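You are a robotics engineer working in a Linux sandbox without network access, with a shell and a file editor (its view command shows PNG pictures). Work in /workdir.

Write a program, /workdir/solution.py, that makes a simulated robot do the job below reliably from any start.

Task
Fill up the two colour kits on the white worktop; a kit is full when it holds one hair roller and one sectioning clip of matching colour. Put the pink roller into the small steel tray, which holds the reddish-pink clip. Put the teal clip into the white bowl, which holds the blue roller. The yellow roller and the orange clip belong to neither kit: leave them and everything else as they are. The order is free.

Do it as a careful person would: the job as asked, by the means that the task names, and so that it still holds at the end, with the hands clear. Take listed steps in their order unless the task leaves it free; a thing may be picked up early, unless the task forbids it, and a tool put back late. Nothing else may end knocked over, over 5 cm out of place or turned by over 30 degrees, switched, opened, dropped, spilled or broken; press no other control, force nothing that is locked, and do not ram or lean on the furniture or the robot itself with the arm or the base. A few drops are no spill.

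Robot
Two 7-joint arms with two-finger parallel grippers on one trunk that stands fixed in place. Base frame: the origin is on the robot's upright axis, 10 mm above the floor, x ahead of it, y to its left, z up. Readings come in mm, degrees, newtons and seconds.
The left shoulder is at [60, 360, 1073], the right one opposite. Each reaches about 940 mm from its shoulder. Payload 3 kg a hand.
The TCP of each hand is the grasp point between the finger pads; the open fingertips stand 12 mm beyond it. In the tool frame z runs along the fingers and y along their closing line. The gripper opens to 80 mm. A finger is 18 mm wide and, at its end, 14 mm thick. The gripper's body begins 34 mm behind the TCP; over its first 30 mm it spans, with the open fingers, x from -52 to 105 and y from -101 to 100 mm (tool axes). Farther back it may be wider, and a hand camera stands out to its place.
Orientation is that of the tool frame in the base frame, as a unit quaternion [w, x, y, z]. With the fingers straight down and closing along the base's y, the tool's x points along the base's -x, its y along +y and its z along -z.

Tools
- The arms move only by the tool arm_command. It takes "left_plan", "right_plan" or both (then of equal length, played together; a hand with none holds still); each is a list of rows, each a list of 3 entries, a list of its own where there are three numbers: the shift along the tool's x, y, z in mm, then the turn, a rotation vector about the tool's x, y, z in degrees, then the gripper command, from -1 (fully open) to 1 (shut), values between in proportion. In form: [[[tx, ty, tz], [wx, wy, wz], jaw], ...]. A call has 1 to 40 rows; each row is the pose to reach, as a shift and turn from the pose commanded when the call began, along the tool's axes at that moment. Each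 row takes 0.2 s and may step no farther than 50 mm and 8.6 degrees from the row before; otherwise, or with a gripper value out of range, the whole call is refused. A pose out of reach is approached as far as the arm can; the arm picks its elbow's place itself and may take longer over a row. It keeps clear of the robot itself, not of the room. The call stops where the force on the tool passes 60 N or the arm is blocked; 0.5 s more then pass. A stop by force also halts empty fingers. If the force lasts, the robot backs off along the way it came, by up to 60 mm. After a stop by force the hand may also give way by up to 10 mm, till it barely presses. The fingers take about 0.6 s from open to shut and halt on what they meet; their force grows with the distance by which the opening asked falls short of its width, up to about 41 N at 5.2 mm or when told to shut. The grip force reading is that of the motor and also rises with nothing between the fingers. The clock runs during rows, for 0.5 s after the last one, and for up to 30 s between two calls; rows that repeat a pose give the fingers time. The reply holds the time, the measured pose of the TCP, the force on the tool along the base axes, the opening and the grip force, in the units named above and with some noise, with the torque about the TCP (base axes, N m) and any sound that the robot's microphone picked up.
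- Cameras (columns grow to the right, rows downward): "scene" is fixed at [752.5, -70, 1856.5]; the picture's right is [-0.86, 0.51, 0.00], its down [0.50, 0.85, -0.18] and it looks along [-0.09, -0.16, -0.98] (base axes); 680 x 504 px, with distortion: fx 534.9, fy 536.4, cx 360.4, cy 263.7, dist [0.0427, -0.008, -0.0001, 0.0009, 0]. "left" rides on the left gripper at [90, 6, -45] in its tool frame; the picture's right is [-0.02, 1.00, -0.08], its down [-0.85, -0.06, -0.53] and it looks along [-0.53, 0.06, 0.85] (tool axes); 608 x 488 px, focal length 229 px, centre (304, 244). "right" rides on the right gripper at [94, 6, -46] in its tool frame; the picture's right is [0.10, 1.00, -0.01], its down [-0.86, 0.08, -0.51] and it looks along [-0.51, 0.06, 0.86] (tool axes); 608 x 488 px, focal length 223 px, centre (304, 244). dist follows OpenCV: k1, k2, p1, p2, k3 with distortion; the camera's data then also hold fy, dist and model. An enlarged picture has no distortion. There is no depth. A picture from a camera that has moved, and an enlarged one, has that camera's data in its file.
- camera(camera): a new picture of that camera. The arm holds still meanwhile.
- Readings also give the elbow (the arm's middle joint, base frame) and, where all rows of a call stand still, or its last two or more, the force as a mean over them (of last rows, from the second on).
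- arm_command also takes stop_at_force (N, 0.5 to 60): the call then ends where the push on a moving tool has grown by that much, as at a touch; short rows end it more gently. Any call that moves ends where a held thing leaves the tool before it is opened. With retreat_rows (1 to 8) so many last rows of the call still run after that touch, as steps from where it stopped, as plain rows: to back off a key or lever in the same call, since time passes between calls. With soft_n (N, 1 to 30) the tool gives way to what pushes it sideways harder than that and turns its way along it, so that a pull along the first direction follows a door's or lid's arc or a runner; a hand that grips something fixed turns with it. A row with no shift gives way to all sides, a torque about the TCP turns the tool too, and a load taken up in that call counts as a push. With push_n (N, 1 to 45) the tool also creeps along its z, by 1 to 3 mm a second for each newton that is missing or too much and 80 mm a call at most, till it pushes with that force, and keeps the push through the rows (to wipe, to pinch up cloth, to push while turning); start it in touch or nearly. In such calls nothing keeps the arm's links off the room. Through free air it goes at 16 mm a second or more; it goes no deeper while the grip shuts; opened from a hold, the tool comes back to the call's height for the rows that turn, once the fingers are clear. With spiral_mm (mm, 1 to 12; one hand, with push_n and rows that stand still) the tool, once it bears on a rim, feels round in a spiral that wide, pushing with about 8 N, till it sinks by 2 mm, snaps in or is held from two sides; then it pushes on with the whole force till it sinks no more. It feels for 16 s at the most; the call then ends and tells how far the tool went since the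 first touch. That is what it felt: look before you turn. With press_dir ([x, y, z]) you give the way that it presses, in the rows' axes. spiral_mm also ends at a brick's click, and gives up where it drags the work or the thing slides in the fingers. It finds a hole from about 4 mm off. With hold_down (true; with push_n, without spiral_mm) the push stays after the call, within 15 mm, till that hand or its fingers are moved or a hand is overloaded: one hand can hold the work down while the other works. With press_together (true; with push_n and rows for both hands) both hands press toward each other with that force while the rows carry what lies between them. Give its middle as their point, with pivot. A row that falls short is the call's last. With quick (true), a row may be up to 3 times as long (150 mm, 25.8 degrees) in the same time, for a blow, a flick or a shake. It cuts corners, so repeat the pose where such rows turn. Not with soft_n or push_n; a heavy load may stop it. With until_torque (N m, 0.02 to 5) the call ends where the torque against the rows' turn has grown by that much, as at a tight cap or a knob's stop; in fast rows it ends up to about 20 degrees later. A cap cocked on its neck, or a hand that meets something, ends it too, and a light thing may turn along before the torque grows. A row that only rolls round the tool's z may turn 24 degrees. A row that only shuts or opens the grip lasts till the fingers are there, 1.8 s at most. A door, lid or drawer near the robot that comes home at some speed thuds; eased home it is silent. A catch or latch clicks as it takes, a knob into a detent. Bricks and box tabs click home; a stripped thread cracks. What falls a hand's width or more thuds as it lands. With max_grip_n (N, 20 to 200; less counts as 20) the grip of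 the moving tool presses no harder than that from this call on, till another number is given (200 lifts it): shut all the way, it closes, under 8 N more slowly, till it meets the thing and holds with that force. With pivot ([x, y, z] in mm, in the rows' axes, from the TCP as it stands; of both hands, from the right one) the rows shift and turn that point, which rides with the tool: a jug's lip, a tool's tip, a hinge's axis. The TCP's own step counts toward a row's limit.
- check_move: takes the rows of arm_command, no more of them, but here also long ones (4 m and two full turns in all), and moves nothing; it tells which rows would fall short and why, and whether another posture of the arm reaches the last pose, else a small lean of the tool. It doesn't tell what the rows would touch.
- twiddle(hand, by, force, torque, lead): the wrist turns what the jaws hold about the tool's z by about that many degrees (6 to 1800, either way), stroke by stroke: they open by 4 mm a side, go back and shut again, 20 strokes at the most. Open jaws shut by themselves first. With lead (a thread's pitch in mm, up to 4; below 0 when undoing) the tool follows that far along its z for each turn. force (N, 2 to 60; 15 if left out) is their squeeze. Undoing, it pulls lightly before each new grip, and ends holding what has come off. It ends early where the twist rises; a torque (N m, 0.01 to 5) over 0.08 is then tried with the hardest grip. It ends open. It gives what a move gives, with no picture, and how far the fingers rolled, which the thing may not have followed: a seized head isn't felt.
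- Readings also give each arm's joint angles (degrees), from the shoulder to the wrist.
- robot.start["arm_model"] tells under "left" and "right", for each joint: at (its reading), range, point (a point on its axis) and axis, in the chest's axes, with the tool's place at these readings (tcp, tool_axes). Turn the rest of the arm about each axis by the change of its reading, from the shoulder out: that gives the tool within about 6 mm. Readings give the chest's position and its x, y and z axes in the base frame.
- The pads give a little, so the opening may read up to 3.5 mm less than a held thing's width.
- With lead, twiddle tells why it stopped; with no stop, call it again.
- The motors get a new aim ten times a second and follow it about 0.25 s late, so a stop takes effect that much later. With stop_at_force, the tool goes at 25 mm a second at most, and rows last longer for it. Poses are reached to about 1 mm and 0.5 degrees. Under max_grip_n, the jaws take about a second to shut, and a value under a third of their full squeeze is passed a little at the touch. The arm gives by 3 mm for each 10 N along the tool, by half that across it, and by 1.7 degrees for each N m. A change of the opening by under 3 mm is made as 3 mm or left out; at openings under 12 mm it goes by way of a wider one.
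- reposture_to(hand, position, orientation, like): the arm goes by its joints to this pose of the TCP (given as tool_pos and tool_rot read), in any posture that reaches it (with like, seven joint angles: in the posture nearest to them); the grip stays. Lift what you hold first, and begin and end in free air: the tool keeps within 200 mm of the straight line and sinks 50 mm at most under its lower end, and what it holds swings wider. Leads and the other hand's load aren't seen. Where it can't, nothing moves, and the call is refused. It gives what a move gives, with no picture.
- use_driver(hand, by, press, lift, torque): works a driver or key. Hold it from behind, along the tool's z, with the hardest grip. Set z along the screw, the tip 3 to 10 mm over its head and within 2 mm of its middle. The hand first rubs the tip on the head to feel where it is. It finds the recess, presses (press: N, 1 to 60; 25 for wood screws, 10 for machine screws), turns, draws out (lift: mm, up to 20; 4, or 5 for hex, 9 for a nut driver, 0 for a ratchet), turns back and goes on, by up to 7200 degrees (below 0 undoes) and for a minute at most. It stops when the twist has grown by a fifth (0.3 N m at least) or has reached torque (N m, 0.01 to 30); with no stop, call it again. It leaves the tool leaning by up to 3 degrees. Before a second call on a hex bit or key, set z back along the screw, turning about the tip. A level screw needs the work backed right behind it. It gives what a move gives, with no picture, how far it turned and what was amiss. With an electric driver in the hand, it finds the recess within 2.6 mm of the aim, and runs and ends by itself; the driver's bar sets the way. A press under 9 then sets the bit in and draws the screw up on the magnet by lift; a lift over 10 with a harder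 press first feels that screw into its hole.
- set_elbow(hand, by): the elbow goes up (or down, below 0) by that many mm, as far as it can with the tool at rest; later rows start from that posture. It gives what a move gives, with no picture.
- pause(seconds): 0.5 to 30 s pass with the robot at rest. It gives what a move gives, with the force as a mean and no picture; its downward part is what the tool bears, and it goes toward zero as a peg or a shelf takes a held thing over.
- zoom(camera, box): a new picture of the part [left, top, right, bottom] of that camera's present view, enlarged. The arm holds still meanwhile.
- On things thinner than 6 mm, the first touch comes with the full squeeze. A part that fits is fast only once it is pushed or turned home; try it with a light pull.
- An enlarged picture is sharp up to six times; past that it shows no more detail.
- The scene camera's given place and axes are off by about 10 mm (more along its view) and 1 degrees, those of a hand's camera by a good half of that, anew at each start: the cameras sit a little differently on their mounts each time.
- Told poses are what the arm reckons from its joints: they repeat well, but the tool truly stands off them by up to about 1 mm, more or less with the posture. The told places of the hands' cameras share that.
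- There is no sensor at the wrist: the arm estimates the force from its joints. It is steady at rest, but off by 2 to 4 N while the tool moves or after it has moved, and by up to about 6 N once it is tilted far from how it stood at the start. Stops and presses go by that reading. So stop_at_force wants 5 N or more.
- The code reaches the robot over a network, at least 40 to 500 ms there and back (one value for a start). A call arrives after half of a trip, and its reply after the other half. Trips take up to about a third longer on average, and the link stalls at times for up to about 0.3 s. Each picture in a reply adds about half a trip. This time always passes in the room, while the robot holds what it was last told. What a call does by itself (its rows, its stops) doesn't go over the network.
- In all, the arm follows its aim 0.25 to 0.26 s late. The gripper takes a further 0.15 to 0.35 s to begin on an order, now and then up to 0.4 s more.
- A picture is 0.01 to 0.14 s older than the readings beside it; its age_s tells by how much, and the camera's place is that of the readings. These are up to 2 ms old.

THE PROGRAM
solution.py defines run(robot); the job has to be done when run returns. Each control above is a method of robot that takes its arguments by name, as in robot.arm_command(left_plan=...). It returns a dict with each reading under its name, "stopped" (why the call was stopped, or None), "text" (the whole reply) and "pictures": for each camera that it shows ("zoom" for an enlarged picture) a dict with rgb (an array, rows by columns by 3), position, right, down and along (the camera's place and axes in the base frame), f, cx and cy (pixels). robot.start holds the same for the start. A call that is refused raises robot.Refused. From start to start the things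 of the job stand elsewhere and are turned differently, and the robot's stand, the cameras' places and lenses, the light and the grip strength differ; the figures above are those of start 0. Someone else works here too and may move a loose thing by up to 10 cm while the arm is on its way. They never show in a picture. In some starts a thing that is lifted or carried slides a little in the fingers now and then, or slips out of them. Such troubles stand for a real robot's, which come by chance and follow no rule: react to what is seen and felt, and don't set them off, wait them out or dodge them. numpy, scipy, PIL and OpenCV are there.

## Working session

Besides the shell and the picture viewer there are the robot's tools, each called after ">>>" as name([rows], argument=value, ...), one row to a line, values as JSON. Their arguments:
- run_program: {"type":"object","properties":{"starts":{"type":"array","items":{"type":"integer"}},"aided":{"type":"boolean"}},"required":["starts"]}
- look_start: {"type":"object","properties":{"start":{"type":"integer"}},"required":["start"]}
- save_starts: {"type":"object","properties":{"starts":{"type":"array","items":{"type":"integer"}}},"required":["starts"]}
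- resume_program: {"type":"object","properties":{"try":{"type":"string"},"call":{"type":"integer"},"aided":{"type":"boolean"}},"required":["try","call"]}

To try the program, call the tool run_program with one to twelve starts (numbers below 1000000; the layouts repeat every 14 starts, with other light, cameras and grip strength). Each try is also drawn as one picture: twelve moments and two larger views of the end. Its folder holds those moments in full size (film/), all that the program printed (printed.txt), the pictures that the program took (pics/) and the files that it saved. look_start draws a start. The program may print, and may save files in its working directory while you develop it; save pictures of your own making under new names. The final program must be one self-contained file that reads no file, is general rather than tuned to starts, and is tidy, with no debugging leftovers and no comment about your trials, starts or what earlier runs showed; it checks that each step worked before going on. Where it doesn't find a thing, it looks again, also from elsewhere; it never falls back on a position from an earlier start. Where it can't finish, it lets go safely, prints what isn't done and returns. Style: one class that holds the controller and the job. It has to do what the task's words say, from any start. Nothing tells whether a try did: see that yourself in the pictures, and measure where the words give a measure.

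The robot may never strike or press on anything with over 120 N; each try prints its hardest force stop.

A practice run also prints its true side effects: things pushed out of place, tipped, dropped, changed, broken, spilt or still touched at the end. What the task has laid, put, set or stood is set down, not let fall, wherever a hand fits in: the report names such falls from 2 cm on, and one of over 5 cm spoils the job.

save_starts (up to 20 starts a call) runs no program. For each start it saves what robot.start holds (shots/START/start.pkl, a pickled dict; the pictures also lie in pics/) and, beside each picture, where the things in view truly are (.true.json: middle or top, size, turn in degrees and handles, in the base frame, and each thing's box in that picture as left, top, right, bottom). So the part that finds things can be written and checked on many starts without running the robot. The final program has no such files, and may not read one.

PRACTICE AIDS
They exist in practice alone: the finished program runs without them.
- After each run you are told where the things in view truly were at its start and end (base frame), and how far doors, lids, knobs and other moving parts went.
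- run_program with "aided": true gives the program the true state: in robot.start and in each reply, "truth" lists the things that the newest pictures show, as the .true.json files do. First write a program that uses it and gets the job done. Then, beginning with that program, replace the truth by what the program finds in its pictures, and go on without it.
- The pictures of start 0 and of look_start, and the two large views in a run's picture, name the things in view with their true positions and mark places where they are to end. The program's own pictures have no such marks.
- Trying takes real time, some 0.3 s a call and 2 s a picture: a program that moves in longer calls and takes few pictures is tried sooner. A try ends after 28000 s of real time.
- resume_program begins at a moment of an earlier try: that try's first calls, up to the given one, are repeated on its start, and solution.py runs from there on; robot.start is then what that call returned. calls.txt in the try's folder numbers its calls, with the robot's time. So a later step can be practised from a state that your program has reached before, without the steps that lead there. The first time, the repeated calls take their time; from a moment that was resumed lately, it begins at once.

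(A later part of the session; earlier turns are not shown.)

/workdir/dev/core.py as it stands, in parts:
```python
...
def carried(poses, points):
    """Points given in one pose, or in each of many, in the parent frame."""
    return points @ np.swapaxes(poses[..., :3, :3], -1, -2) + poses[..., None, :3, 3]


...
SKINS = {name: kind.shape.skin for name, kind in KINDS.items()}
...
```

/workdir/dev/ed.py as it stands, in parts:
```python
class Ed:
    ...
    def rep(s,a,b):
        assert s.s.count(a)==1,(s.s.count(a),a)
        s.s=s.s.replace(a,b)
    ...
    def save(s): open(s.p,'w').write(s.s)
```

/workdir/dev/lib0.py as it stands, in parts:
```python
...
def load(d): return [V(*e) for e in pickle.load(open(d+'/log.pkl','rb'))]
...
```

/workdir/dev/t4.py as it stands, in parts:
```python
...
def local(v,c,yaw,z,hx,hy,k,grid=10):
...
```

```bash
cd /workdir && sed -n 900,1276p dev/core.py
```

```text
        self.table = None
        self.things = {}
        self.relief = None
        self.load = None
        self.doubted = {}

    # Moving

    def tool(self, hand):
        pose = frame(self.readings[hand + "_tool_pos"])
        pose[:3, :3] = Rotation.from_quat(np.roll(self.readings[hand + "_tool_rot"], -1)).as_matrix()
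        return pose

    def width(self, hand):
        return self.readings[hand + "_gripper_width"]

    def place_of(self, hand, pose):
        """A tool pose as position, lean and yaw, with the yaw taken the way that the wrist can roll."""
        shoulder, side = self.arms[hand]
        lean = unit(np.cross(-UP, pose[:3, 2])) * np.degrees(np.arccos(min(-pose[2, 2], 1)))
        yaw = turn_of(frame(turn=-lean) @ pose @ DOWN)[2]
        middle = np.angle((pose[:2, 3] - shoulder[:2]) @ (1, 1j), deg=True) - 45 * side
        return np.r_[pose[:3, 3], lean[:2], middle + (yaw - middle + 180) % 360 - 180]

    def follow(self, hand, poses, **options):
        """Pass through the poses, one to a row. Returns why the arm was stopped, or None."""
        jaw = 1 - 2 * self.openings[hand] / OPEN
        for first in range(0, len(poses), 40):
            steps = np.linalg.inv(self.tool(hand)) @ np.array(poses[first:first + 40])
            rows = [[step[:3, 3].tolist(), turn_of(step).tolist(), jaw] for step in steps]
            self.readings = self.robot.arm_command(**{hand + "_plan": rows}, max_grip_n=20, **options)
            if self.readings["stopped"]:
                return self.readings["stopped"]
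        return None

    def line(self, hand, start, goal, step):
        """Poses from one pose to another, at most so many mm apart."""
        a, b = self.place_of(hand, start), self.place_of(hand, goal)
        count = int(max(length((b - a)[:3]) / step, length((b - a)[3:]) / min(step, 7))) + 1
        return [tool_pose(place) for place in np.linspace(a, b, count + 1)[1:]]

    def go(self, hand, stations, step, **options):
        """Move by way of these poses and make sure of arriving."""
        stations = [self.tool(hand), *stations]
        poses = [pose for a, b in zip(stations, stations[1:]) for pose in self.line(hand, a, b, step)]
        stopped = self.follow(hand, poses + poses[-1:], **options)
        miss = np.linalg.inv(stations[-1]) @ self.tool(hand)
        if stopped or length(miss[:3, 3]) > 12 or length(turn_of(miss)) > 4:
            raise RuntimeError(f"the {hand} hand did not arrive: {stopped or 'it fell short'}")

    def travel(self, hand, goal):
        """Go to a pose, rising over whatever stands between."""
        start, stations = self.tool(hand), []
        if self.relief:
            way = np.array([start, *self.line(hand, start, goal, 8)])
            low = [finger_points(round(self.width(hand)))]
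            if self.load and self.load.hand == hand:
                low.append(carried(np.linalg.inv(self.load.grip), SKINS[self.load.name][::3]))
            room = headroom(self.relief.grid, self.relief.wide, way, np.vstack([BODY_POINTS, *low]))
            if room.min() < 15:
                cruise = (way[:, 2, 3] - room).max() + 20
                stations = [raised(pose, over(cruise, pose[2, 3])) for pose in (start, goal)]
        self.go(hand, [*stations, goal], 25 if self.load else 40)

    def lower(self, hand, goal):
        """Come down to a pose slowly, ready to stop at a touch."""
        near = nudged(goal, 8 * way_up(goal))
        poses = self.line(hand, self.tool(hand), near, 5) + self.line(hand, near, goal, 2)
        stopped = self.follow(hand, poses + [goal], stop_at_force=8)
        if length(self.tool(hand)[:3, 3] - goal[:3, 3]) > 4:
            raise RuntimeError(f"the {hand} hand did not get down: {stopped or 'it fell short'}")

    def touch_down(self, hand, pose, depth):
        """Come down to a pose, then creep on till the hand touches, by that depth at most."""
        poses = self.line(hand, self.tool(hand), pose, 4) + self.line(hand, pose, raised(pose, -depth), 1)
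        self.follow(hand, poses, stop_at_force=6)

    def rise(self, hand, height):
        """Lift the hand, gently at first. Returns why it was stopped, or None."""
        start = self.tool(hand)
        clear = nudged(start, 15 * way_up(start))
        poses = self.line(hand, start, clear, 5) + self.line(hand, clear, raised(clear, height - 15), 12)
        return self.follow(hand, poses + poses[-1:])

    def set_fingers(self, hand, opening):
        self.openings[hand] = opening
        self.follow(hand, [self.tool(hand)] * 4)

    def rest(self, hand):
        """Take the hand out of the way, and bring the arm back to its usual posture."""
        pose = mirrored(hand, REST)
        if length(self.tool(hand)[:3, 3] - pose[:3, 3]) > 20:
            self.travel(hand, pose)
        self.openings[hand] = OPEN
        if abs(self.readings[hand + "_joint angles"][0] - REST_JOINTS[0]) > 25:
            with suppress(self.robot.Refused):
                self.readings = self.robot.reposture_to(hand=hand, position=self.readings[hand + "_tool_pos"],
                                                        orientation=self.readings[hand + "_tool_rot"], like=REST_JOINTS)

    # Seeing

    def robot_solids(self, camera):
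        """Convex point clouds that cover the parts of the robot that this camera may see."""
        solids = []
        for hand, arm in self.arms.items():
            tool = self.tool(hand)
            fingers = [np.vstack(part) for part in finger_parts(self.width(hand))]
            solids += [carried(tool, solid) for solid in fingers + BODY_SOLIDS[:1 if camera == hand else None]]
            if camera != hand:
                joints = [tool[:3, 3] - 200 * tool[:3, 2], posture(*arm, tool)[0],
                          self.readings[hand + "_elbow"], arm[0]]
                solids += [np.vstack([JOINT_BALL + a, JOINT_BALL + b]) for a, b in zip(joints, joints[1:])]
        return solids

    def shoot(self, camera, point=None, radius=None):
        """A whole picture, or one enlarged around a point, and the robot's parts as they then stood."""
        if point is None:
            picture = self.robot.camera(camera=camera)["pictures"][camera]
            return [(make_view(camera, picture), self.robot_solids(camera))]
        lens = self.lenses[camera]
        pose = self.tool(camera) @ self.brackets[camera] if camera in SIDES else camera_pose(lens)
        local = carried(np.linalg.inv(pose @ self.mounts[camera]), np.array([point]))[0]
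        size = np.array(lens["rgb"].shape[1::-1])
        middle = local[:2] / max(local[2], 1) * lens["f"] + (lens["cx"], lens["cy"])
        half = size / size[1] * radius * lens["f"] * length(local) / max(local[2], 1) ** 2
        half = np.clip(half, size / 12, size / 2)
        if np.any(np.abs(middle - size / 2) > size / 2 + half / 2):
            return []
        middle = np.clip(middle, half, size - half)
        box = np.rint(np.r_[middle - half, middle + half]).astype(int).tolist()
        picture = self.robot.zoom(camera=camera, box=box)["pictures"]["zoom"]
        return [(make_view(camera, picture), self.robot_solids(camera))]

    def developed(self, shots):
        """Views corrected for their camera's mount and tint, without the robot in them."""
        return [masked(view._replace(pose=view.pose @ self.mounts[view.camera],
                                     hsv=view.hsv - np.float32([self.tints[view.camera], 0, 0])), solids)
                for view, solids in shots]

    def match_tints(self, views):
        """Set each camera's hues by the blue roller, so that teal can be told from its blue."""
        blue = KITS[CLIP][1]
        for camera in self.tints if blue in self.things else ():
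            own = [view for view in views if view.camera == camera]
            self.tints[camera] += hue_error(KINDS[blue], own, self.things[blue])

    def look(self, hand, point, radius):
        """This hand's whole view, and close views of a point from the other two cameras."""
        others = [shot for camera in self.lenses if camera != hand for shot in self.shoot(camera, point, radius)]
        return self.developed(self.shoot(hand) + others)

    def survey(self):
        """Look the worktop over from many sides, and from others again till the job's things are found."""
        found = {}
        for shift in ((0, 0, 0), (-50, -110, 30), (-70, 50, 60)):
            shots = []
            for hand in SIDES:
                self.rest(hand)
            for y in (-260, 0, 260):
                shots += self.shoot("scene", np.array([WORK_MIDDLE[0], y, self.table or USUAL_WORKTOP]), 220)
            for hand in SIDES:
                shots += self.shoot(hand)
                for place in LOOKOUTS:
                    self.travel(hand, mirrored(hand, np.add(place, (*shift, 0, 0, 0))))
                    shots += self.shoot(hand)
                self.rest(hand)
            if self.table is None:
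                self.mounts, self.table = calibrate(self.developed(shots), USUAL_WORKTOP) or (self.mounts, None)
            if self.table is not None:
                views = self.developed(shots)
                found.update(find_all(views, self.table))
                self.things, self.relief = found, relief_of(found, self.table)
                self.match_tints(views)
                if all({name, *kit} <= found.keys() for name, kit in KITS.items()):
                    return

    def locate(self, name, views):
        """Measure a thing anew from nearby. It must be seen where it was, unless two surveys agree on that."""
        old = self.things[name]
        if name in RIMS:
            match = fit_rims(RIMS[name], views, old)
        else:
            views = unobstructed(views, self.things, [*WALLS, KITS[name][1]])
            match = fit(KINDS[name], views, old, np.diag([3, 3, 0, 0, 0, 4])[:, [0, 1, 5]])
        if match.score > 0.22 and length(match.pose[:3, 3] - old[:3, 3]) < 9:
            return match.pose
        if length(self.doubted.get(name, np.inf) - old[:3, 3]) < 5:
            return old
        self.doubted[name] = old[:3, 3]
        raise RuntimeError(f"the {name} is not seen where it was")

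    def check_load(self, views):
        """Make sure that the thing is still held, see how it sits in the fingers, and tell how far it slid."""
        name, hand, grip, width, _ = self.load
        if self.width(hand) < 0.3 * width:
            raise RuntimeError(f"the {name} is not in the fingers")
        kind, tool, held, best = KINDS[name], self.tool(hand), np.linalg.inv(grip), Match(None, 0, 0)
        views = unobstructed(views, self.things, KITS[ROLLER][1:])
        freedom = np.kron(np.eye(2), tool[:3, :3]) * (4, 0.3, 4, 1, 8, 2)
        for slide, swing, roll in product((0, 16, -16, 32, -32), (0, 25, -25), kind.shape.rolls):
            if evidence(best) < 0.42:
                start = tool @ frame(turn=(0, swing, 0)) @ held @ frame((slide, 0, 0), (roll, 0, 0))
                best = max(best, fit(kind, views, start, freedom), key=evidence)
        if best.score > 0.5 and evidence(best) > 0.3:
            self.load = self.load._replace(grip=np.linalg.inv(best.pose) @ tool)
        return length(carried(self.load.grip @ held, kind.shape.core) - kind.shape.core).max()

    def clings(self, before):
        """Whether the thing has come along on an opened finger, so that the hand still sees it as before."""
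        name, hand, grip, width, _ = self.load
        now, = self.developed(self.shoot(hand))
        pads = [self.tool(hand) @ frame((0, side * (self.width(hand) - width) / 2, 0)) for side in (-1, 1)]
        return any(likeness(KINDS[name], now, before, pad @ np.linalg.inv(grip)) > 0.65 for pad in pads)

    # The job

    def plan_grasp(self, name):
        """The hand, grasp and width with which the thing can both be taken and be set down."""
        beds, options = beds_for(name, self.things, self.relief), []
        for hand, (grip, width, cost) in product(SIDES, grips_on(name)):
            grasp = choose_grasp(self.arms[hand], self.relief, name, self.things[name], grip, width)
            options.append((cost + grasp.cost, hand, grasp, grip, width))
        least, best = np.inf, (None, NO_CHOICE, None)
        for cost, hand, grasp, grip, width in sorted(options, key=lambda option: option[0]):
            if cost < least:
                cost += choose_release(self.arms[hand], self.relief, name, beds, grip, width).cost
            if cost < least:
                least, best = cost, (hand, grasp, width)
        return best

    def plan_slide(self, name):
        """The hand, press and move that bring a thing lying on the bare worktop into the open, or None."""
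        pose = self.things[name]
        if overlap(self.relief, name, pose) > 0.2 or pose[2, 3] > self.table + 17:
            return None
        presses = presses_on(name, pose, self.relief)
        options = [(hand, choose_drag(self.arms[hand], self.relief, pose, presses, way), way[-1])
                   for hand, way in product(SIDES, slideways(name, self.things, self.relief))]
        options = [option for option in options if option[1] is not NO_CHOICE]
        return min(options, key=lambda option: option[1].cost, default=None)

    def approach(self, name, hand, choice):
        """Bring the fingers down to the thing, making sure on the way that it is still there."""
        goal, seen = choice.pose, self.things[name]
        room = headroom(self.relief.grid, self.relief.wide, goal, finger_points(OPEN))
        self.travel(hand, nudged(goal, max(55, 10 - room) * way_up(goal)))
        self.things[name] = self.locate(name, self.look(hand, seen[:3, 3], 90))
        goal = self.things[name] @ np.linalg.inv(seen) @ goal
        self.set_fingers(hand, choice.opening)
        self.go(hand, [nudged(goal, 35 * way_up(goal))], 6)
        self.locate(name, self.developed(self.shoot(hand)))
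        self.lower(hand, goal)

    def slide_out(self, name, hand, press, move):
        """Draw a hemmed-in thing into the open, with the shut fingertips resting on it."""
        self.approach(name, hand, press)
        tool = self.tool(hand)
        stroke = [tool] * 5 + self.line(hand, tool, move @ tool, 5)
        self.follow(hand, stroke, push_n=6, press_dir=(-tool[2, :3]).tolist())
        self.rise(hand, 60)

    def take(self, name, hand, grasp, width):
        self.approach(name, hand, grasp)
        self.set_fingers(hand, SHUT)
        if not -6 < self.width(hand) - width < 8:
            raise RuntimeError(f"the fingers did not close on the {name}")
        tool = self.tool(hand)
        grip = pinched(np.linalg.inv(self.things[name]) @ tool)
        move = way_out(self.relief, name, tool @ np.linalg.inv(grip), tool, round(self.width(hand)))
        self.load = Load(name, hand, grip, self.width(hand), raised(move @ tool, -move[2, 3]))
        if move[:2, 3].any():
            self.go(hand, [raised(tool, move[2, 3]), move @ tool], 4)
        if self.rise(hand, 40):
            raise RuntimeError(f"the {name} did not come up")
        self.check_load(self.look(hand, self.tool(hand)[:3, 3], 90))

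    def put(self, name, hand):
        """Carry the held thing to its vessel and set it down there, allowing for any slide in the fingers."""
        vessel, beds = KITS[name][0], beds_for(name, self.things, self.relief)

        def hover(height):
            choice = choose_release(self.arms[hand], self.relief, name, beds, self.load.grip, self.width(hand))
            if choice is NO_CHOICE:
                raise RuntimeError(f"there is no clear way to set the {name} down")
            self.travel(hand, raised(choice.pose, height))
            return choice, self.look(hand, self.things[vessel][:3, 3] + 50 * UP, 110)

        release, views = hover(40)
        self.check_load(views)
        self.locate(vessel, views)
        for _ in range(3):
            release, views = hover(25)
            if self.check_load(views) < 4:
                break
        self.lower(hand, release.pose)
        self.let_go(hand, release.opening)

    def let_go(self, hand, opening):
        """Open the fingers and lift them off. A thing that clings is pressed down, or pinched, till it is free."""
        down = self.tool(hand)
        self.set_fingers(hand, opening)
        for attempt in range(5):
            before, = self.developed(self.shoot(hand))
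            self.rise(hand, 22)
            if not self.clings(before):
                break
            self.touch_down(hand, down, 14)
            if attempt % 2:
                self.set_fingers(hand, SHUT)
                self.set_fingers(hand, opening)
        self.load = None
        self.rise(hand, 45)

    def put_back(self):
        """Set the held thing down where it was taken, or where the hand is if it cannot get there."""
        name, hand, grip, width, home = self.load
        foot = carried(home @ np.linalg.inv(grip), SKINS[name])[:, 2].min()
        home = raised(home, over(self.table, foot))
        with suppress(RuntimeError):
            self.travel(hand, raised(home, 25))
        tool = self.tool(hand)
        self.touch_down(hand, raised(tool, home[2, 3] + 6 - tool[2, 3]), 6)
        self.let_go(hand, loose(width))

    def free_hands(self):
        """After a setback: set down what is still held, and lift the hands away from the things."""
        if self.load:
            self.set_fingers(self.load.hand, SHUT)
            if self.width(self.load.hand) > 0.3 * self.load.width:
                self.put_back()
            self.load = None
        for hand in SIDES:
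            if self.table is not None and self.tool(hand)[2, 3] < self.table + 90:
                if self.openings[hand] == SHUT:
                    self.set_fingers(hand, loose(self.width(hand)))
                self.rise(hand, 70)

    def fill(self, name):
        """Put the thing into its vessel; if it is too hemmed in for a sure grasp, only slide it out."""
        missing = {name, KITS[name][0]} - self.things.keys()
        if missing:
            raise RuntimeError("not found: " + ", ".join(sorted(missing)))
        self.relief = relief_of({other: pose for other, pose in self.things.items() if other != name}, self.table)
        hand, grasp, width = self.plan_grasp(name)
        slide = self.plan_slide(name) if grasp.cost > 9 else None
        if slide:
            self.slide_out(name, *slide)
        elif grasp is NO_CHOICE:
            raise RuntimeError(f"there is no clear way to the {name}")
        else:
            self.take(name, hand, grasp, width)
            self.put(name, hand)

    def run(self):
        """Look, fill a kit that is not seen to be full, and look again, till both are."""
        tries = dict.fromkeys(KITS, 0)
        for _ in range(22):
            try:
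                self.free_hands()
                self.survey()
                waiting = [name for name, (vessel, _) in KITS.items()
                           if tries[name] < 9 and not lies_in(name, vessel, self.things)]
                if not waiting:
                    break
                name = min(waiting, key=tries.get)
                tries[name] += 1
                self.fill(name)
            except (RuntimeError, self.robot.Refused) as setback:
                print(f"Looking again: {setback}.")
        for name, (vessel, mate) in KITS.items():
            for thing in (name, mate):
                if not lies_in(thing, vessel, self.things):
                    print(f"Not done: the {thing} is not seen in the {vessel}.")


def run(robot):
    KitFiller(robot).run()
```

```bash
cd /workdir && cat dev/tail.py; ls runs | tail -50; tail -30 runs/028_start36/printed.txt
```

```text
# ======== development only
import pickle, time, traceback, functools
_LOG = open('notes.txt', 'w'); _CALLS = []; _T = [0]
np.set_printoptions(precision=1, suppress=True, linewidth=200)
def _note(*a): print('%6.1f' % _T[0], *a, file=_LOG, flush=True)
def _ps(P):
    if P is None: return 'None'
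    return '%s yaw %.1f pitch %.1f zup %.2f' % (P[:3, 3], np.degrees(np.arctan2(P[1, 0], P[0, 0])), np.degrees(np.arcsin(np.clip(P[2, 0], -1, 1))), P[2, 2])
def _truth(name, P):
    tr = next((c[2].get('truth') for c in _CALLS[::-1] if c[2].get('truth')), None)
    key = 'sectioning clip' if 'clip' in name else 'hair roller' if 'roller' in name else 'pin tray' if 'tray' in name else 'tint bowl' if 'bowl' in name else '???'
    c = [t for t in tr or [] if key in t['name']]
    if not c or P is None: return ''
    t = min(c, key=lambda t: length(P[:3, 3] - t['centre'])); p = np.array(t['centre']); a = np.radians(t['yaw'])
    if 'clip' in name: p = p + 5.8 * np.array([np.sin(a), -np.cos(a), 0])
    return '| err %s true yaw %s tilt %s' % (P[:3, 3] - p, t['yaw'], t['tilt'])
class _Proxy:
    def __init__(s, r): s._r = r; s.start = r.start; s.Refused = r.Refused
    def __getattr__(s, n):
        def f(**k):
            r = getattr(s._r, n)(**k); _CALLS.append((n, k, r)); _T[0] = r.get('time', _T[0])
            if n == 'arm_command':
                h = 'left' if 'left_plan' in k else 'right'
                extra = [l for l in r['text'].split('\n') if not l.startswith(('left_', 'right_', 'chest', 'time', 'left joints', 'right joints'))]
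                _note('  #%d' % len(_CALLS), h, len(k[h + '_plan']), 'rows ->', _K[0].place_of(h, _toolof(r, h)), 'w', r[h + '_gripper_width'], 'g', r[h + '_grip_force'], 'F', r[h + '_ft_force'], 'q', np.round(r[h + '_joint angles']).astype(int), r['stopped'] or '', extra or '')
            if n == 'reposture_to': _note('  #%d' % len(_CALLS), n, k['hand'], r[k['hand'] + '_tool_pos'], r[k['hand'] + '_joint angles'], r['stopped'])
            return r
        return f
def _toolof(r, h):
    P = frame(r[h + '_tool_pos']); P[:3, :3] = Rotation.from_quat(np.roll(r[h + '_tool_rot'], -1)).as_matrix(); return P
_K = [None]; _depth = [0]
def _wrap(name, show):
    f = globals()[name]
    def g(*a, **k):
        t = time.process_time(); _depth[0] += 1
        try: r = f(*a, **k)
        finally: _depth[0] -= 1
        if not _depth[0]: _note(name, show(a, r), '(%.1fs)' % (time.process_time() - t))
        return r
    globals()[name] = g
def _kn(a): return next((n for n, k in KINDS.items() if k.shape is a[0].shape and abs(k.hue - a[0].hue) < 40), '?')
def _rn(a): return next(n for n, k in RIMS.items() if k is a[0])
_sm = lambda nm: lambda a, r: '%s %s score %.2f w %.1f %s' % (nm(a), _ps(r.pose), r.score, r.weight, _truth(nm(a), r.pose))
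for _n in ('fit', 'find'): _wrap(_n, _sm(_kn))
for _n in ('fit_rims', 'find_rims'): _wrap(_n, _sm(_rn))
_wrap('likeness', lambda a, r: '%.2f' % r)
_wrap('calibrate', lambda a, r: r and r[1])
def _wm(name):
    f = getattr(KitFiller, name)
    def g(s, *a, **k):
        _note('>', name, *[x for x in a if isinstance(x, str)], *[s.place_of(a[0], x) for x in a if isinstance(x, np.ndarray) and x.shape == (4, 4)]); t = time.process_time()
        if name in ('clings', 'check_load', 'locate'): _E.append((name, len(_CALLS), s.load and tuple(s.load), dict(s.things), [x for x in a if isinstance(x, str)], len(a[-1]) if a else 0))
        try: r = f(s, *a, **k)
        except RuntimeError as e: _note('! ', name, e); raise
        if name in ('clings', 'check_load'): _note(name, r)
        if name == 'survey': _S.append((dict(s.things), s.table, s.mounts, dict(s.tints))); _note('tints', *['%.1f' % v for v in s.tints.values()])
        if name == 'plan_grasp' and r[0]: _note('plan', r[0], 'cost %.1f' % r[1].cost, s.place_of(r[0], r[1].pose), r[1].opening, '(%.1fs)' % (time.process_time() - t))
        return r
    setattr(KitFiller, name, g)
_S = []; _E = []
for _n in ('plan_grasp', 'put', 'survey', 'put_back', 'slide_out', 'lower', 'clings', 'check_load', 'locate'): _wm(_n)
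def run(robot):
    k = _K[0] = KitFiller(_Proxy(robot))
    try: k.run()
    finally: pickle.dump((robot.start, _CALLS, _S, _E), open('log.pkl', 'wb'))
012_start6
013_start10
013_start12
013_start13
013_start6
013_start7
014_start3
015_start3
016_start11
017_start14
017_start16
017_start18
017_start19
017_start22
017_start23
017_start24
017_start26
018_start15
018_start21
019_start3
020_start140
020_start141
020_start142
020_start143
020_start144
020_start145
020_start146
021_start147
021_start148
021_start149
021_start150
021_start151
021_start152
021_start153
023_start150
024_start150
025_start150
026_start150
027_start26
027_start27
027_start28
027_start32
027_start34
027_start38
028_start29
028_start30
028_start33
028_start35
028_start36
028_start39
Looking again: test drop.
Looking again: test drop.
```

```bash
cd /workdir && cat > dev/ends.py <<'E'
import sys, glob, pickle, os
sys.path.insert(0,'dev')
import numpy as np
import core as C
np.set_printoptions(precision=1, suppress=True, linewidth=200)
for f in sorted(glob.glob('runs/0[12]*/log.pkl')):
    try: L = pickle.load(open(f,'rb'))
    except Exception as e: print(f, e); continue
    S = L[2]
    out=[]
    for s in S:
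        t = s[0]
        if C.ROLLER in t and C.TRAY in t:
            loc = np.linalg.inv(t[C.TRAY]) @ t[C.ROLLER]
            if abs(loc[0,3])<60 and abs(loc[1,3])<50:
                p = C.carried(loc, C.SKINS[C.ROLLER])
                ends = C.carried(loc, np.array([[31.5,0,0],[-31.5,0,0]]))
                out.append('%s f%.0f e%s' % (loc[:3,3], p[:,2].min(), np.abs(ends[:,:2]).max(0)))
    print(f.split('/')[1], ' | '.join(out[-2:]))
E
python3 dev/ends.py
```

```text
012_start1 [ 3.6 20.7 18.6] f1 e[34.6 23.4] | [ 3.4 20.8 19. ] f1 e[34.3 23.8]
012_start11 [ 9.6 21.8 24.3] f11 e[41.1 22.4] | [ 9.2 22.5 25.5] f11 e[40.7 23.5]
012_start3 [ 8.4 21.9 22.9] f10 e[39.9 23.6]
012_start6 [-19.5  20.9  21.4] f9 e[50.9 21.8] | [-19.2  20.8  20.5] f7 e[50.7 21.8]
013_start10 [-23.8 -21.1  27.8] f7 e[54.2 21.3] | [-24.  -21.4  27.2] f7 e[54.4 21.6]
013_start12 [  4.9 -18.9  21.6] f6 e[36.2 21.4] | [  5.5 -18.9  22.1] f6 e[36.7 21.4]
013_start13 [ -9.2 -21.8  22. ] f8 e[40.7 22.1] | [ -9.6 -21.9  22.6] f10 e[41.1 22.2]
013_start6 [ 3.  21.9 21.8] f8 e[34.5 22.3] | [ 2.9 21.6 23.5] f10 e[34.4 22. ]
013_start7 [10.2 21.3 24.8] f10 e[41.7 22.3] | [10.5 21.  24.2] f10 e[41.9 22.1]
016_start11 [ 8.4 22.6 25.9] f13 e[39.9 22.8] | [ 8.9 22.4 24.9] f10 e[40.3 22.8]
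017_start14 [  1.3 -22.3  20.3] f6 e[32.7 23.1] | [  1.1 -22.4  19.2] f3 e[32.4 23.1]
017_start16 [ -6.6 -20.3  22.1] f8 e[38.  22.5] | [ -6.4 -20.3  23.2] f10 e[37.8 22.4]
017_start18 [ 0.6 19.9 20.4] f5 e[31.9 22.7] | [ 0.9 19.7 22. ] f8 e[32.2 22.7]
017_start19 [ 4.8 21.7 19.6] f5 e[36.2 22.7] | [ 4.7 22.3 20.9] f7 e[36.1 24.1]
017_start22 [11.4 20.2 24.2] f11 e[42.8 21.9] | [11.3 20.3 23.7] f11 e[42.7 22.1]
017_start23 [ -7.8 -20.1  20.7] f7 e[39.2 21.3] | [ -7.8 -20.1  20.5] f7 e[39.2 21.3]
017_start24 [-10.5 -19.7  21.4] f8 e[41.9 21.8] | [-10.7 -19.9  20.8] f6 e[42.  22.2]
017_start26 [ -8.1 -21.5  19.8] f6 e[39.6 21.9] | [ -8.3 -21.3  19. ] f4 e[39.8 22.1]
018_start15 [ 6.6 21.2 20. ] f7 e[38.1 21.3]
018_start21 [ 8.6 19.6 19.7] f6 e[40.1 20.4] | [ 8.7 19.7 19.8] f6 e[40.2 20.4]
023_start150 [  0.2 -21.3  22.9] f6 e[31.4 21.9] | [  0.2 -21.5  23.7] f7 e[31.5 22.1]
027_start26 [ -6.6 -21.1  20.5] f4 e[37.8 22.5] | [ -6.8 -21.   17.9] f1 e[37.9 23.2]
027_start27 [  5.7 -20.2  20.8] f8 e[37.1 22.3] | [  5.7 -20.1  20.7] f8 e[37.1 22.2]
027_start28 [ -9.8 -21.7  22.7] f8 e[41.2 23.8] | [ -9.6 -21.7  20.3] f5 e[40.9 23.8]
027_start32 [ 7. 22. 22.] f9 e[38.5 22.6] | [ 5.9 22.1 24.4] f11 e[37.4 22.9]
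027_start34 [ 5.8 22.  20.5] f7 e[37.3 22.3] | [ 5.7 22.2 21.4] f8 e[37.2 22.4]
027_start38 [ -6.4 -22.2  19.4] f2 e[37.6 22.3] | [ -6.2 -22.1  20.2] f3 e[37.3 22.6]
028_start29 [-9.1 19.6 22.4] f9 e[40.6 19.8] | [-9.3 19.7 22.1] f8 e[40.7 19.9]
028_start30 [ -6.2 -21.3  22.2] f8 e[37.7 21.3]
028_start33 [-12.4  20.7  22.5] f10 e[43.9 21.2] | [-12.2  20.7  21.7] f9 e[43.7 21.1]
028_start35 [ 2.6 19.  21. ] f7 e[34.  20.7] | [ 2.5 19.1 21.1] f6 e[33.9 20.8]
028_start36 [-22.4  15.5  31.5] f16 e[51.1 28. ] | [-22.4  15.5  31.2] f15 e[51.3 27.7]
028_start39 [-19.6  21.   21.2] f8 e[51.1 22.5] | [-19.7  21.   20.7] f7 e[51.2 22.7]
```

```bash
cd /workdir && cat dev/x_resume.py; ls shots | tr '\n' ' '; echo; tail -5 runs/028_start36/calls.txt; cat dev/ed.py; python3 - <<'E'
import sys, glob, pickle
sys.path.insert(0,'dev')
import numpy as np, core as C
z=[]
for f in sorted(glob.glob('runs/0[12]*/log.pkl')):
    L = pickle.load(open(f,'rb'))
    for s in L[2]:
        t=s[0]
        if 'pink clip' in t and C.TRAY in t:
            z.append((np.linalg.inv(t[C.TRAY]) @ t['pink clip'])[2,3])
print(np.percentile(z,[0,5,50,95,99,100]), len(z))
E
```

```text
def run(robot):
    st = pickle.load(open('/workdir/shots/%s/start.pkl' % FROM, 'rb'))
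    P = _Proxy(robot); P.start = st
    k = _K[0] = KitFiller(P); k.readings = {**st, **robot.start}
    try: k.run()
    finally: pickle.dump((st, _CALLS, _S, _E, k.readings), open('log.pkl', 'wb'))
0 1 10 11 12 13 14 15 150 16 17 18 19 2 20 21 22 23 24 25 26 27 28 29 3 30 31 32 33 34 35 36 37 38 39 4 5 6 7 8 9 
123 221.3 s camera
124 223.7 s arm_command
125 223.8 s camera
126 227.7 s arm_command
127 229.3 s reposture_to
class Ed:
    def __init__(s,p='/workdir/dev/core.py'): s.p=p; s.s=open(p).read()
    def rep(s,a,b):
        assert s.s.count(a)==1,(s.s.count(a),a)
        s.s=s.s.replace(a,b)
    def between(s,a,b,new):
        i=s.s.index(a); j=s.s.index(b,i) if b else len(s.s)
        s.s=s.s[:i]+new+s.s[j:]
    def save(s): open(s.p,'w').write(s.s)
[20.75426039 21.16207755 22.4564467  23.46432862 23.87775941 24.24933117] 132
```

```bash
cd /workdir && python3 - <<'E'
import sys; sys.path.insert(0,'dev')
from ed import Ed
e=Ed()
e.rep('''        return abs(local[0, 3]) < 42 and abs(local[1, 3]) < 31 and foot < 17''','''        return np.all(np.abs(local[:3, 3]) < (42, 31, 29)) and foot < 17''')
e.rep('''    """Whether the thing is seen with its middle well within the vessel's rim and its foot below it."""''','''    """Whether the thing is seen down in the vessel, with its middle well within the rim and its foot below it."""''')
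e.save()
E
awk 'length>120{print FILENAME": "FNR}' dev/core.py; (cat dev/core.py dev/tail.py dev/x_resume.py; echo "FROM='36'") > solution.py
```

```text
(no output)
```

>>> resume_program(try="028_start36", call=127, aided=true)

```text
start 36: the program ran to its end; ended at 368 s after 85 calls; force stops 0; side effects: sectioning clip was let fall 4 cm into its place; picture: runs/029_start36/film.png
truly, at the start (base frame, mm): small hair roller middle [644.0, -117.0, 943.0], turned 82.0 degrees; pin tray middle [779.0, -151.0, 922.0], turned -175.0 degrees; sectioning clip middle [626.0, 4.0, 918.0], turned -160.0 degrees; tint bowl middle [785.0, 27.0, 942.0], turned -178.0 degrees; lid middle [839.0, 221.0, 1064.0], turned -108.0 degrees; sectioning clip middle [650.0, -242.0, 918.0], turned 179.0 degrees; orange clip jaw middle [649.0, -231.0, 919.0], turned to -0.0 degrees (shut 0.0, open 32.0); tint bowl middle [717.0, 163.0, 942.0], turned 179.0 degrees; developer bottle middle [839.0, 221.0, 991.0], turned -108.0 degrees; teal clip jaw middle [621.0, 14.0, 919.0], turned to -0.0 degrees (shut 0.0, open 32.0); hair grip middle [775.0, -178.0, 917.0], turned -175.0 degrees; hair grip middle [773.0, -152.0, 917.0], turned -170.0 degrees; sectioning clip middle [800.0, -158.0, 932.0], turned -175.0 degrees; pink clip jaw middle [798.0, -147.0, 932.0], turned to -0.0 degrees (shut 0.0, open 32.0); hair grip middle [786.0, -164.0, 917.0], turned -180.0 degrees; hair grip middle [771.0, -126.0, 917.0], turned -180.0 degrees
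truly, at the end (base frame, mm): small hair roller middle [776.0, -130.0, 932.0], turned 2.0 degrees; pin tray middle [779.0, -151.0, 922.0], turned -175.0 degrees; sectioning clip middle [785.0, 24.0, 957.0], turned 120.0 degrees; tint bowl middle [785.0, 27.0, 942.0], turned -178.0 degrees; kitchen scale tare button middle [720.0, 416.0, 931.0], slid to -0.0 (shut 0.0, open 2.0); sectioning clip middle [650.0, -242.0, 918.0], turned 179.0 degrees; orange clip jaw middle [649.0, -231.0, 919.0], turned to -0.0 degrees (shut 0.0, open 32.0)
truly, parts that move: orange clip jaw turns from 0 (shut) to 32 (open) degrees: -0 at the start, -0 to -0 on the way, -0 at the end; teal clip jaw turns from 0 (shut) to 32 (open) degrees: -0 at the start, -0 to -0 on the way, -0 at the end; pink clip jaw turns from 0 (shut) to 32 (open) degrees: -0 at the start, -0 to -0 on the way, -0 at the end; kitchen scale tare button slides from 0 (shut) to 2 (open) mm: -0 at the start, -0 to -0 on the way, -0 at the end
```

```bash
cd /workdir && cp dev/core.py solution.py && (python3 -m pyflakes solution.py 2>/dev/null || echo "no pyflakes") && python3 - <<'E'
import ast,re
s=open('solution.py').read(); t=ast.parse(s)
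names=[n.name for n in ast.walk(t) if isinstance(n,(ast.FunctionDef,ast.ClassDef))]
for n in t.body:
    if isinstance(n,ast.Assign):
        for x in ast.walk(n.targets[0]):
            if isinstance(x,ast.Name): names.append(x.id)
    if isinstance(n,(ast.Import,ast.ImportFrom)): names+= [a.asname or a.name for a in n.names]
print([n for n in set(names) if len(re.findall(r'\b'+n+r'\b',s))<2])
E
```

```text
no pyflakes
['__init__']
```

>>> run_program(starts=[154,155,156,157,158,159,160])

```text
start 154: the program ran to its end; ended at 359 s after 179 calls; force stops 0; side effects: none; picture: runs/030_start154/film.png
truly, at the start (base frame, mm): small hair roller middle [776.0, -294.0, 932.0], turned -168.0 degrees; pin tray middle [772.0, -179.0, 910.0], turned 158.0 degrees; sectioning clip middle [646.0, -206.0, 907.0], turned -119.0 degrees; tint bowl middle [810.0, -32.0, 930.0], turned -168.0 degrees; lid middle [891.0, 92.0, 1053.0], turned -150.0 degrees; tint bowl middle [716.0, 102.0, 930.0], turned 177.0 degrees; developer bottle middle [891.0, 92.0, 979.0], turned -150.0 degrees; tint brush middle [751.0, 287.0, 903.0], turned 151.0 degrees; medium hair roller middle [810.0, -32.0, 922.0], turned -168.0 degrees; kitchen scale tare button middle [771.0, 389.0, 919.0], slid to -0.0 (shut 0.0, open 2.0); sectioning clip middle [635.0, -301.0, 907.0], turned 177.0 degrees; orange clip jaw middle [634.0, -289.0, 907.0], turned to -0.0 degrees (shut 0.0, open 32.0); teal clip jaw middle [636.0, -201.0, 907.0], turned to -0.0 degrees (shut 0.0, open 32.0); hair grip middle [776.0, -153.0, 905.0], turned 153.0 degrees; hair grip middle [782.0, -170.0, 905.0], turned 158.0 degrees; hair grip middle [766.0, -177.0, 905.0], turned 163.0 degrees
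truly, at the end (base frame, mm): small hair roller middle [771.0, -157.0, 919.0], turned -25.0 degrees; pin tray middle [772.0, -179.0, 910.0], turned 158.0 degrees; sectioning clip middle [818.0, -29.0, 946.0], turned -106.0 degrees; tint bowl middle [810.0, -32.0, 930.0], turned -168.0 degrees; sectioning clip middle [635.0, -301.0, 907.0], turned 177.0 degrees; orange clip jaw middle [634.0, -289.0, 907.0], turned to -0.0 degrees (shut 0.0, open 32.0)
truly, parts that move: kitchen scale tare button slides from 0 (shut) to 2 (open) mm: -0 at the start, -0 to -0 on the way, -0 at the end; orange clip jaw turns from 0 (shut) to 32 (open) degrees: -0 at the start, -0 to -0 on the way, -0 at the end; teal clip jaw turns from 0 (shut) to 32 (open) degrees: -0 at the start, -0 to -0 on the way, -0 at the end; pink clip jaw turns from 0 (shut) to 32 (open) degrees: -0 at the start, -0 to -0 on the way, -0 at the end
Looking again: the teal clip is not seen where it was.

start 155: the program ran to its end; ended at 301 s after 180 calls; force stops 0; side effects: none; picture: runs/030_start155/film.png
truly, at the start (base frame, mm): small hair roller middle [666.0, -67.0, 934.0], turned 104.0 degrees; pin tray middle [845.0, -35.0, 912.0], turned -179.0 degrees; sectioning clip middle [652.0, 60.0, 909.0], turned -6.0 degrees; tint bowl middle [830.0, 116.0, 933.0], turned -179.0 degrees; sectioning clip middle [689.0, -175.0, 909.0], turned -178.0 degrees; orange clip jaw middle [688.0, -163.0, 909.0], turned to -0.0 degrees (shut 0.0, open 32.0); tint bowl middle [733.0, 234.0, 933.0], turned -178.0 degrees; teal clip jaw middle [652.0, 49.0, 909.0], turned to -0.0 degrees (shut 0.0, open 32.0); tint brush middle [672.0, 387.0, 905.0], turned -146.0 degrees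; lid middle [899.0, 328.0, 1055.0], turned -125.0 degrees; medium hair roller middle [830.0, 116.0, 924.0], turned -179.0 degrees
truly, at the end (base frame, mm): small hair roller middle [853.0, -16.0, 922.0], turned 180.0 degrees; pin tray middle [845.0, -35.0, 912.0], turned -179.0 degrees; sectioning clip middle [834.0, 118.0, 948.0], turned -77.0 degrees; tint bowl middle [830.0, 116.0, 933.0], turned -179.0 degrees; kitchen scale tare button middle [698.0, 509.0, 922.0], slid to -0.0 (shut 0.0, open 2.0); tint brush middle [672.0, 387.0, 905.0], turned -146.0 degrees
truly, parts that move: orange clip jaw turns from 0 (shut) to 32 (open) degrees: -0 at the start, -0 to -0 on the way, -0 at the end; teal clip jaw turns from 0 (shut) to 32 (open) degrees: -0 at the start, -0 to -0 on the way, -0 at the end; kitchen scale tare button slides from 0 (shut) to 2 (open) mm: -0 at the start, -0 to -0 on the way, -0 at the end; pink clip jaw turns from 0 (shut) to 32 (open) degrees: -0 at the start, -0 to -0 on the way, -0 at the end
Looking again: the teal clip is not seen where it was.

start 156: the program ran to its end; ended at 256 s after 143 calls; force stops 0; side effects: none; picture: runs/030_start156/film.png
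truly, at the start (base frame, mm): small hair roller middle [585.0, 11.0, 940.0], turned 114.0 degrees; pin tray middle [734.0, -42.0, 918.0], turned 169.0 degrees; sectioning clip middle [599.0, -105.0, 915.0], turned 68.0 degrees; tint bowl middle [739.0, 108.0, 939.0], turned -163.0 degrees; tint bowl middle [621.0, 225.0, 939.0], turned -173.0 degrees; tint brush middle [564.0, 371.0, 911.0], turned -146.0 degrees; sectioning clip middle [611.0, -186.0, 915.0], turned -173.0 degrees; orange clip jaw middle [609.0, -175.0, 915.0], turned to -0.0 degrees (shut 0.0, open 32.0); lid middle [796.0, 314.0, 1061.0], turned -133.0 degrees; teal clip jaw middle [610.0, -108.0, 915.0], turned to -0.0 degrees (shut 0.0, open 32.0); medium hair roller middle [739.0, 108.0, 930.0], turned -163.0 degrees; developer bottle middle [796.0, 314.0, 987.0], turned -133.0 degrees; kitchen scale tare button middle [599.0, 515.0, 928.0], slid to -0.0 (shut 0.0, open 2.0); hair grip middle [723.0, -66.0, 913.0], turned 169.0 degrees; sectioning clip middle [751.0, -55.0, 929.0], turned 171.0 degrees; pink clip jaw middle [752.0, -44.0, 929.0], turned to -0.0 degrees (shut 0.0, open 32.0)
truly, at the end (base frame, mm): small hair roller middle [749.0, -25.0, 926.0], turned 168.0 degrees; pin tray middle [734.0, -42.0, 918.0], turned 169.0 degrees; sectioning clip middle [735.0, 107.0, 954.0], turned 105.0 degrees; tint bowl middle [739.0, 108.0, 939.0], turned -163.0 degrees; tint brush middle [564.0, 371.0, 911.0], turned -146.0 degrees; tint bowl middle [621.0, 225.0, 939.0], turned -173.0 degrees; kitchen scale middle [678.0, 579.0, 917.0], turned -83.0 degrees; sectioning clip middle [611.0, -186.0, 915.0], turned -173.0 degrees; orange clip jaw middle [609.0, -175.0, 915.0], turned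 to -0.0 degrees (shut 0.0, open 32.0); lid middle [796.0, 314.0, 1061.0], turned -133.0 degrees
truly, parts that move: orange clip jaw turns from 0 (shut) to 32 (open) degrees: -0 at the start, -0 to -0 on the way, -0 at the end; teal clip jaw turns from 0 (shut) to 32 (open) degrees: -0 at the start, -0 to -0 on the way, -0 at the end; kitchen scale tare button slides from 0 (shut) to 2 (open) mm: -0 at the start, -0 to -0 on the way, -0 at the end; pink clip jaw turns from 0 (shut) to 32 (open) degrees: -0 at the start, -0 to -0 on the way, -0 at the end

start 157: the program ran to its end; ended at 264 s after 143 calls; force stops 0; side effects: none; picture: runs/030_start157/film.png
truly, at the start (base frame, mm): small hair roller middle [735.0, -223.0, 923.0], turned -166.0 degrees; pin tray middle [749.0, -78.0, 920.0], turned 180.0 degrees; sectioning clip middle [585.0, -23.0, 916.0], turned -20.0 degrees; tint bowl middle [746.0, 116.0, 940.0], turned -159.0 degrees; lid middle [740.0, 324.0, 1062.0], turned -65.0 degrees; tint bowl middle [636.0, 243.0, 940.0], turned -176.0 degrees; sectioning clip middle [605.0, -166.0, 916.0], turned -176.0 degrees; orange clip jaw middle [603.0, -155.0, 916.0], turned to -0.0 degrees (shut 0.0, open 32.0); developer bottle middle [740.0, 324.0, 989.0], turned -65.0 degrees; medium hair roller middle [746.0, 116.0, 931.0], turned -159.0 degrees; teal clip jaw middle [582.0, -34.0, 916.0], turned to -0.0 degrees (shut 0.0, open 32.0); hair grip middle [743.0, -104.0, 914.0], turned 180.0 degrees; tint brush middle [638.0, 427.0, 912.0], turned -173.0 degrees; hair grip middle [755.0, -91.0, 914.0], turned 175.0 degrees; sectioning clip middle [768.0, -87.0, 930.0], turned -180.0 degrees; hair grip middle [743.0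, -78.0, 914.0], turned -175.0 degrees
truly, at the end (base frame, mm): small hair roller middle [755.0, -58.0, 928.0], turned 175.0 degrees; pin tray middle [749.0, -78.0, 920.0], turned 180.0 degrees; sectioning clip middle [753.0, 117.0, 955.0], turned -90.0 degrees; tint bowl middle [746.0, 116.0, 940.0], turned -159.0 degrees; lid middle [740.0, 324.0, 1062.0], turned -65.0 degrees; tint brush middle [638.0, 427.0, 912.0], turned -173.0 degrees; tint bowl middle [636.0, 243.0, 940.0], turned -176.0 degrees; kitchen scale tare button middle [702.0, 533.0, 929.0], slid to -0.0 (shut 0.0, open 2.0); developer bottle middle [740.0, 324.0, 989.0], turned -65.0 degrees; sectioning clip middle [605.0, -166.0, 916.0], turned -176.0 degrees; orange clip jaw middle [603.0, -155.0, 916.0], turned to -0.0 degrees (shut 0.0, open 32.0)
truly, parts that move: orange clip jaw turns from 0 (shut) to 32 (open) degrees: -0 at the start, -0 to -0 on the way, -0 at the end; teal clip jaw turns from 0 (shut) to 32 (open) degrees: -0 at the start, -0 to -0 on the way, -0 at the end; pink clip jaw turns from 0 (shut) to 32 (open) degrees: -0 at the start, -0 to -0 on the way, -0 at the end; kitchen scale tare button slides from 0 (shut) to 2 (open) mm: -0 at the start, -0 to -0 on the way, -0 at the end

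start 158: the program ran to its end; ended at 260 s after 145 calls; force stops 0; side effects: none; picture: runs/030_start158/film.png
truly, at the start (base frame, mm): small hair roller middle [768.0, -106.0, 946.0], turned -179.0 degrees; pin tray middle [799.0, -8.0, 924.0], turned -169.0 degrees; sectioning clip middle [557.0, 266.0, 921.0], turned -147.0 degrees; tint bowl middle [812.0, 124.0, 945.0], turned -180.0 degrees; lid middle [833.0, 380.0, 1067.0], turned -110.0 degrees; tint bowl middle [704.0, 280.0, 945.0], turned -179.0 degrees; sectioning clip middle [654.0, -128.0, 921.0], turned -179.0 degrees; orange clip jaw middle [652.0, -117.0, 921.0], turned to -0.0 degrees (shut 0.0, open 32.0); teal clip jaw middle [550.0, 275.0, 921.0], turned to -0.0 degrees (shut 0.0, open 32.0); developer bottle middle [833.0, 380.0, 993.0], turned -110.0 degrees; tint brush middle [667.0, 402.0, 917.0], turned -174.0 degrees; kitchen scale tare button middle [711.0, 514.0, 934.0], slid to -0.0 (shut 0.0, open 2.0); hair grip middle [797.0, -35.0, 919.0], turned -169.0 degrees; sectioning clip middle [819.0, -14.0, 935.0], turned -168.0 degrees; hair grip middle [792.0, -10.0, 919.0], turned -164.0 degrees; hair grip middle [807.0, -20.0, 919.0], turned -174.0 degrees
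truly, at the end (base frame, mm): small hair roller middle [788.0, 11.0, 933.0], turned 8.0 degrees; pin tray middle [799.0, -8.0, 924.0], turned -169.0 degrees; sectioning clip middle [810.0, 125.0, 960.0], turned 89.0 degrees; tint bowl middle [812.0, 124.0, 945.0], turned -180.0 degrees; tint brush middle [667.0, 402.0, 917.0], turned -174.0 degrees; kitchen scale tare button middle [711.0, 514.0, 934.0], slid to -0.0 (shut 0.0, open 2.0); tint bowl middle [704.0, 280.0, 945.0], turned -179.0 degrees; lid middle [833.0, 380.0, 1067.0], turned -110.0 degrees
truly, parts that move: orange clip jaw turns from 0 (shut) to 32 (open) degrees: -0 at the start, -0 to -0 on the way, -0 at the end; teal clip jaw turns from 0 (shut) to 32 (open) degrees: -0 at the start, -0 to -0 on the way, -0 at the end; kitchen scale tare button slides from 0 (shut) to 2 (open) mm: -0 at the start, -0 to -0 on the way, -0 at the end; pink clip jaw turns from 0 (shut) to 32 (open) degrees: -0 at the start, -0 to -0 on the way, -0 at the end

start 159: the program ran to its end; ended at 306 s after 183 calls; force stops 0; side effects: none; picture: runs/030_start159/film.png
truly, at the start (base frame, mm): small hair roller middle [762.0, -138.0, 941.0], turned 157.0 degrees; pin tray middle [749.0, -65.0, 919.0], turned -158.0 degrees; sectioning clip middle [629.0, 11.0, 916.0], turned 74.0 degrees; tint bowl middle [735.0, 113.0, 940.0], turned -172.0 degrees; sectioning clip middle [603.0, -151.0, 916.0], turned -176.0 degrees; orange clip jaw middle [601.0, -140.0, 916.0], turned to -0.0 degrees (shut 0.0, open 32.0); lid middle [776.0, 249.0, 1062.0], turned -39.0 degrees; teal clip jaw middle [640.0, 9.0, 916.0], turned to -0.0 degrees (shut 0.0, open 32.0); tint bowl middle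 [634.0, 258.0, 940.0], turned -176.0 degrees; hair grip middle [752.0, -92.0, 914.0], turned -158.0 degrees; hair grip middle [743.0, -68.0, 914.0], turned -153.0 degrees; hair grip middle [733.0, -44.0, 914.0], turned -163.0 degrees; sectioning clip middle [770.0, -65.0, 930.0], turned -159.0 degrees; hair grip middle [746.0, -50.0, 914.0], turned -158.0 degrees; pink clip jaw middle [765.0, -55.0, 930.0], turned to -0.0 degrees (shut 0.0, open 32.0); developer bottle middle [776.0, 249.0, 988.0], turned -39.0 degrees
truly, at the end (base frame, mm): small hair roller middle [751.0, -44.0, 928.0], turned 20.0 degrees; pin tray middle [749.0, -65.0, 919.0], turned -158.0 degrees; sectioning clip middle [733.0, 110.0, 955.0], turned 104.0 degrees; tint bowl middle [735.0, 113.0, 940.0], turned -172.0 degrees; tint bowl middle [634.0, 258.0, 940.0], turned -176.0 degrees; tint brush middle [651.0, 417.0, 912.0], turned -178.0 degrees; kitchen scale middle [653.0, 619.0, 918.0], turned -135.0 degrees; lid middle [776.0, 249.0, 1062.0], turned -39.0 degrees; sectioning clip middle [603.0, -151.0, 916.0], turned -176.0 degrees; orange clip jaw middle [601.0, -140.0, 916.0], turned to -0.0 degrees (shut 0.0, open 32.0)
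truly, parts that move: orange clip jaw turns from 0 (shut) to 32 (open) degrees: -0 at the start, -0 to -0 on the way, -0 at the end; teal clip jaw turns from 0 (shut) to 32 (open) degrees: -0 at the start, -0 to -0 on the way, -0 at the end; pink clip jaw turns from 0 (shut) to 32 (open) degrees: -0 at the start, -0 to -0 on the way, -0 at the end; kitchen scale tare button slides from 0 (shut) to 2 (open) mm: -0 at the start, -0 to -0 on the way, -0 at the end
Looking again: the teal clip is not seen where it was.

start 160: the program ran to its end; ended at 245 s after 144 calls; force stops 0; side effects: none; picture: runs/030_start160/film.png
truly, at the start (base frame, mm): small hair roller middle [633.0, -260.0, 941.0], turned -131.0 degrees; pin tray middle [746.0, -90.0, 919.0], turned 178.0 degrees; sectioning clip middle [603.0, -33.0, 916.0], turned -78.0 degrees; tint bowl middle [715.0, 54.0, 940.0], turned -168.0 degrees; lid middle [765.0, 295.0, 1062.0], turned -111.0 degrees; sectioning clip middle [589.0, -217.0, 916.0], turned -179.0 degrees; orange clip jaw middle [587.0, -206.0, 916.0], turned to -0.0 degrees (shut 0.0, open 32.0); developer bottle middle [765.0, 295.0, 988.0], turned -111.0 degrees; tint bowl middle [641.0, 190.0, 940.0], turned -179.0 degrees; tint brush middle [590.0, 390.0, 912.0], turned 170.0 degrees; medium hair roller middle [715.0, 54.0, 931.0], turned -168.0 degrees; kitchen scale tare button middle [634.0, 462.0, 928.0], slid to -0.0 (shut 0.0, open 2.0); teal clip jaw middle [592.0, -36.0, 916.0], turned to -0.0 degrees (shut 0.0, open 32.0); hair grip middle [739.0, -116.0, 914.0], turned 178.0 degrees; sectioning clip middle [766.0, -100.0, 930.0], turned -179.0 degrees; hair grip middle [751.0, -104.0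, 914.0], turned 173.0 degrees
truly, at the end (base frame, mm): small hair roller middle [756.0, -73.0, 928.0], turned -3.0 degrees; pin tray middle [746.0, -90.0, 919.0], turned 178.0 degrees; sectioning clip middle [722.0, 56.0, 955.0], turned -90.0 degrees; tint bowl middle [715.0, 54.0, 940.0], turned -168.0 degrees; tint brush middle [590.0, 390.0, 912.0], turned 170.0 degrees; sectioning clip middle [589.0, -217.0, 916.0], turned -179.0 degrees; orange clip jaw middle [587.0, -206.0, 916.0], turned to -0.0 degrees (shut 0.0, open 32.0); lid middle [765.0, 295.0, 1062.0], turned -111.0 degrees; tint bowl middle [641.0, 190.0, 940.0], turned -179.0 degrees; kitchen scale middle [720.0, 517.0, 918.0], turned -90.0 degrees; developer bottle middle [765.0, 295.0, 988.0], turned -111.0 degrees
truly, parts that move: orange clip jaw turns from 0 (shut) to 32 (open) degrees: -0 at the start, -0 to -0 on the way, -0 at the end; kitchen scale tare button slides from 0 (shut) to 2 (open) mm: -0 at the start, -0 to -0 on the way, -0 at the end; teal clip jaw turns from 0 (shut) to 32 (open) degrees: -0 at the start, -0 to -0 on the way, -0 at the end; pink clip jaw turns from 0 (shut) to 32 (open) degrees: -0 at the start, -0 to -0 on the way, -0 at the end
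```

```bash
cd /workdir && cmp dev/core.py solution.py && echo same && ls runs | tail -10
```

```text
same
028_start36
028_start39
029_start36
030_start154
030_start155
030_start156
030_start157
030_start158
030_start159
030_start160
```

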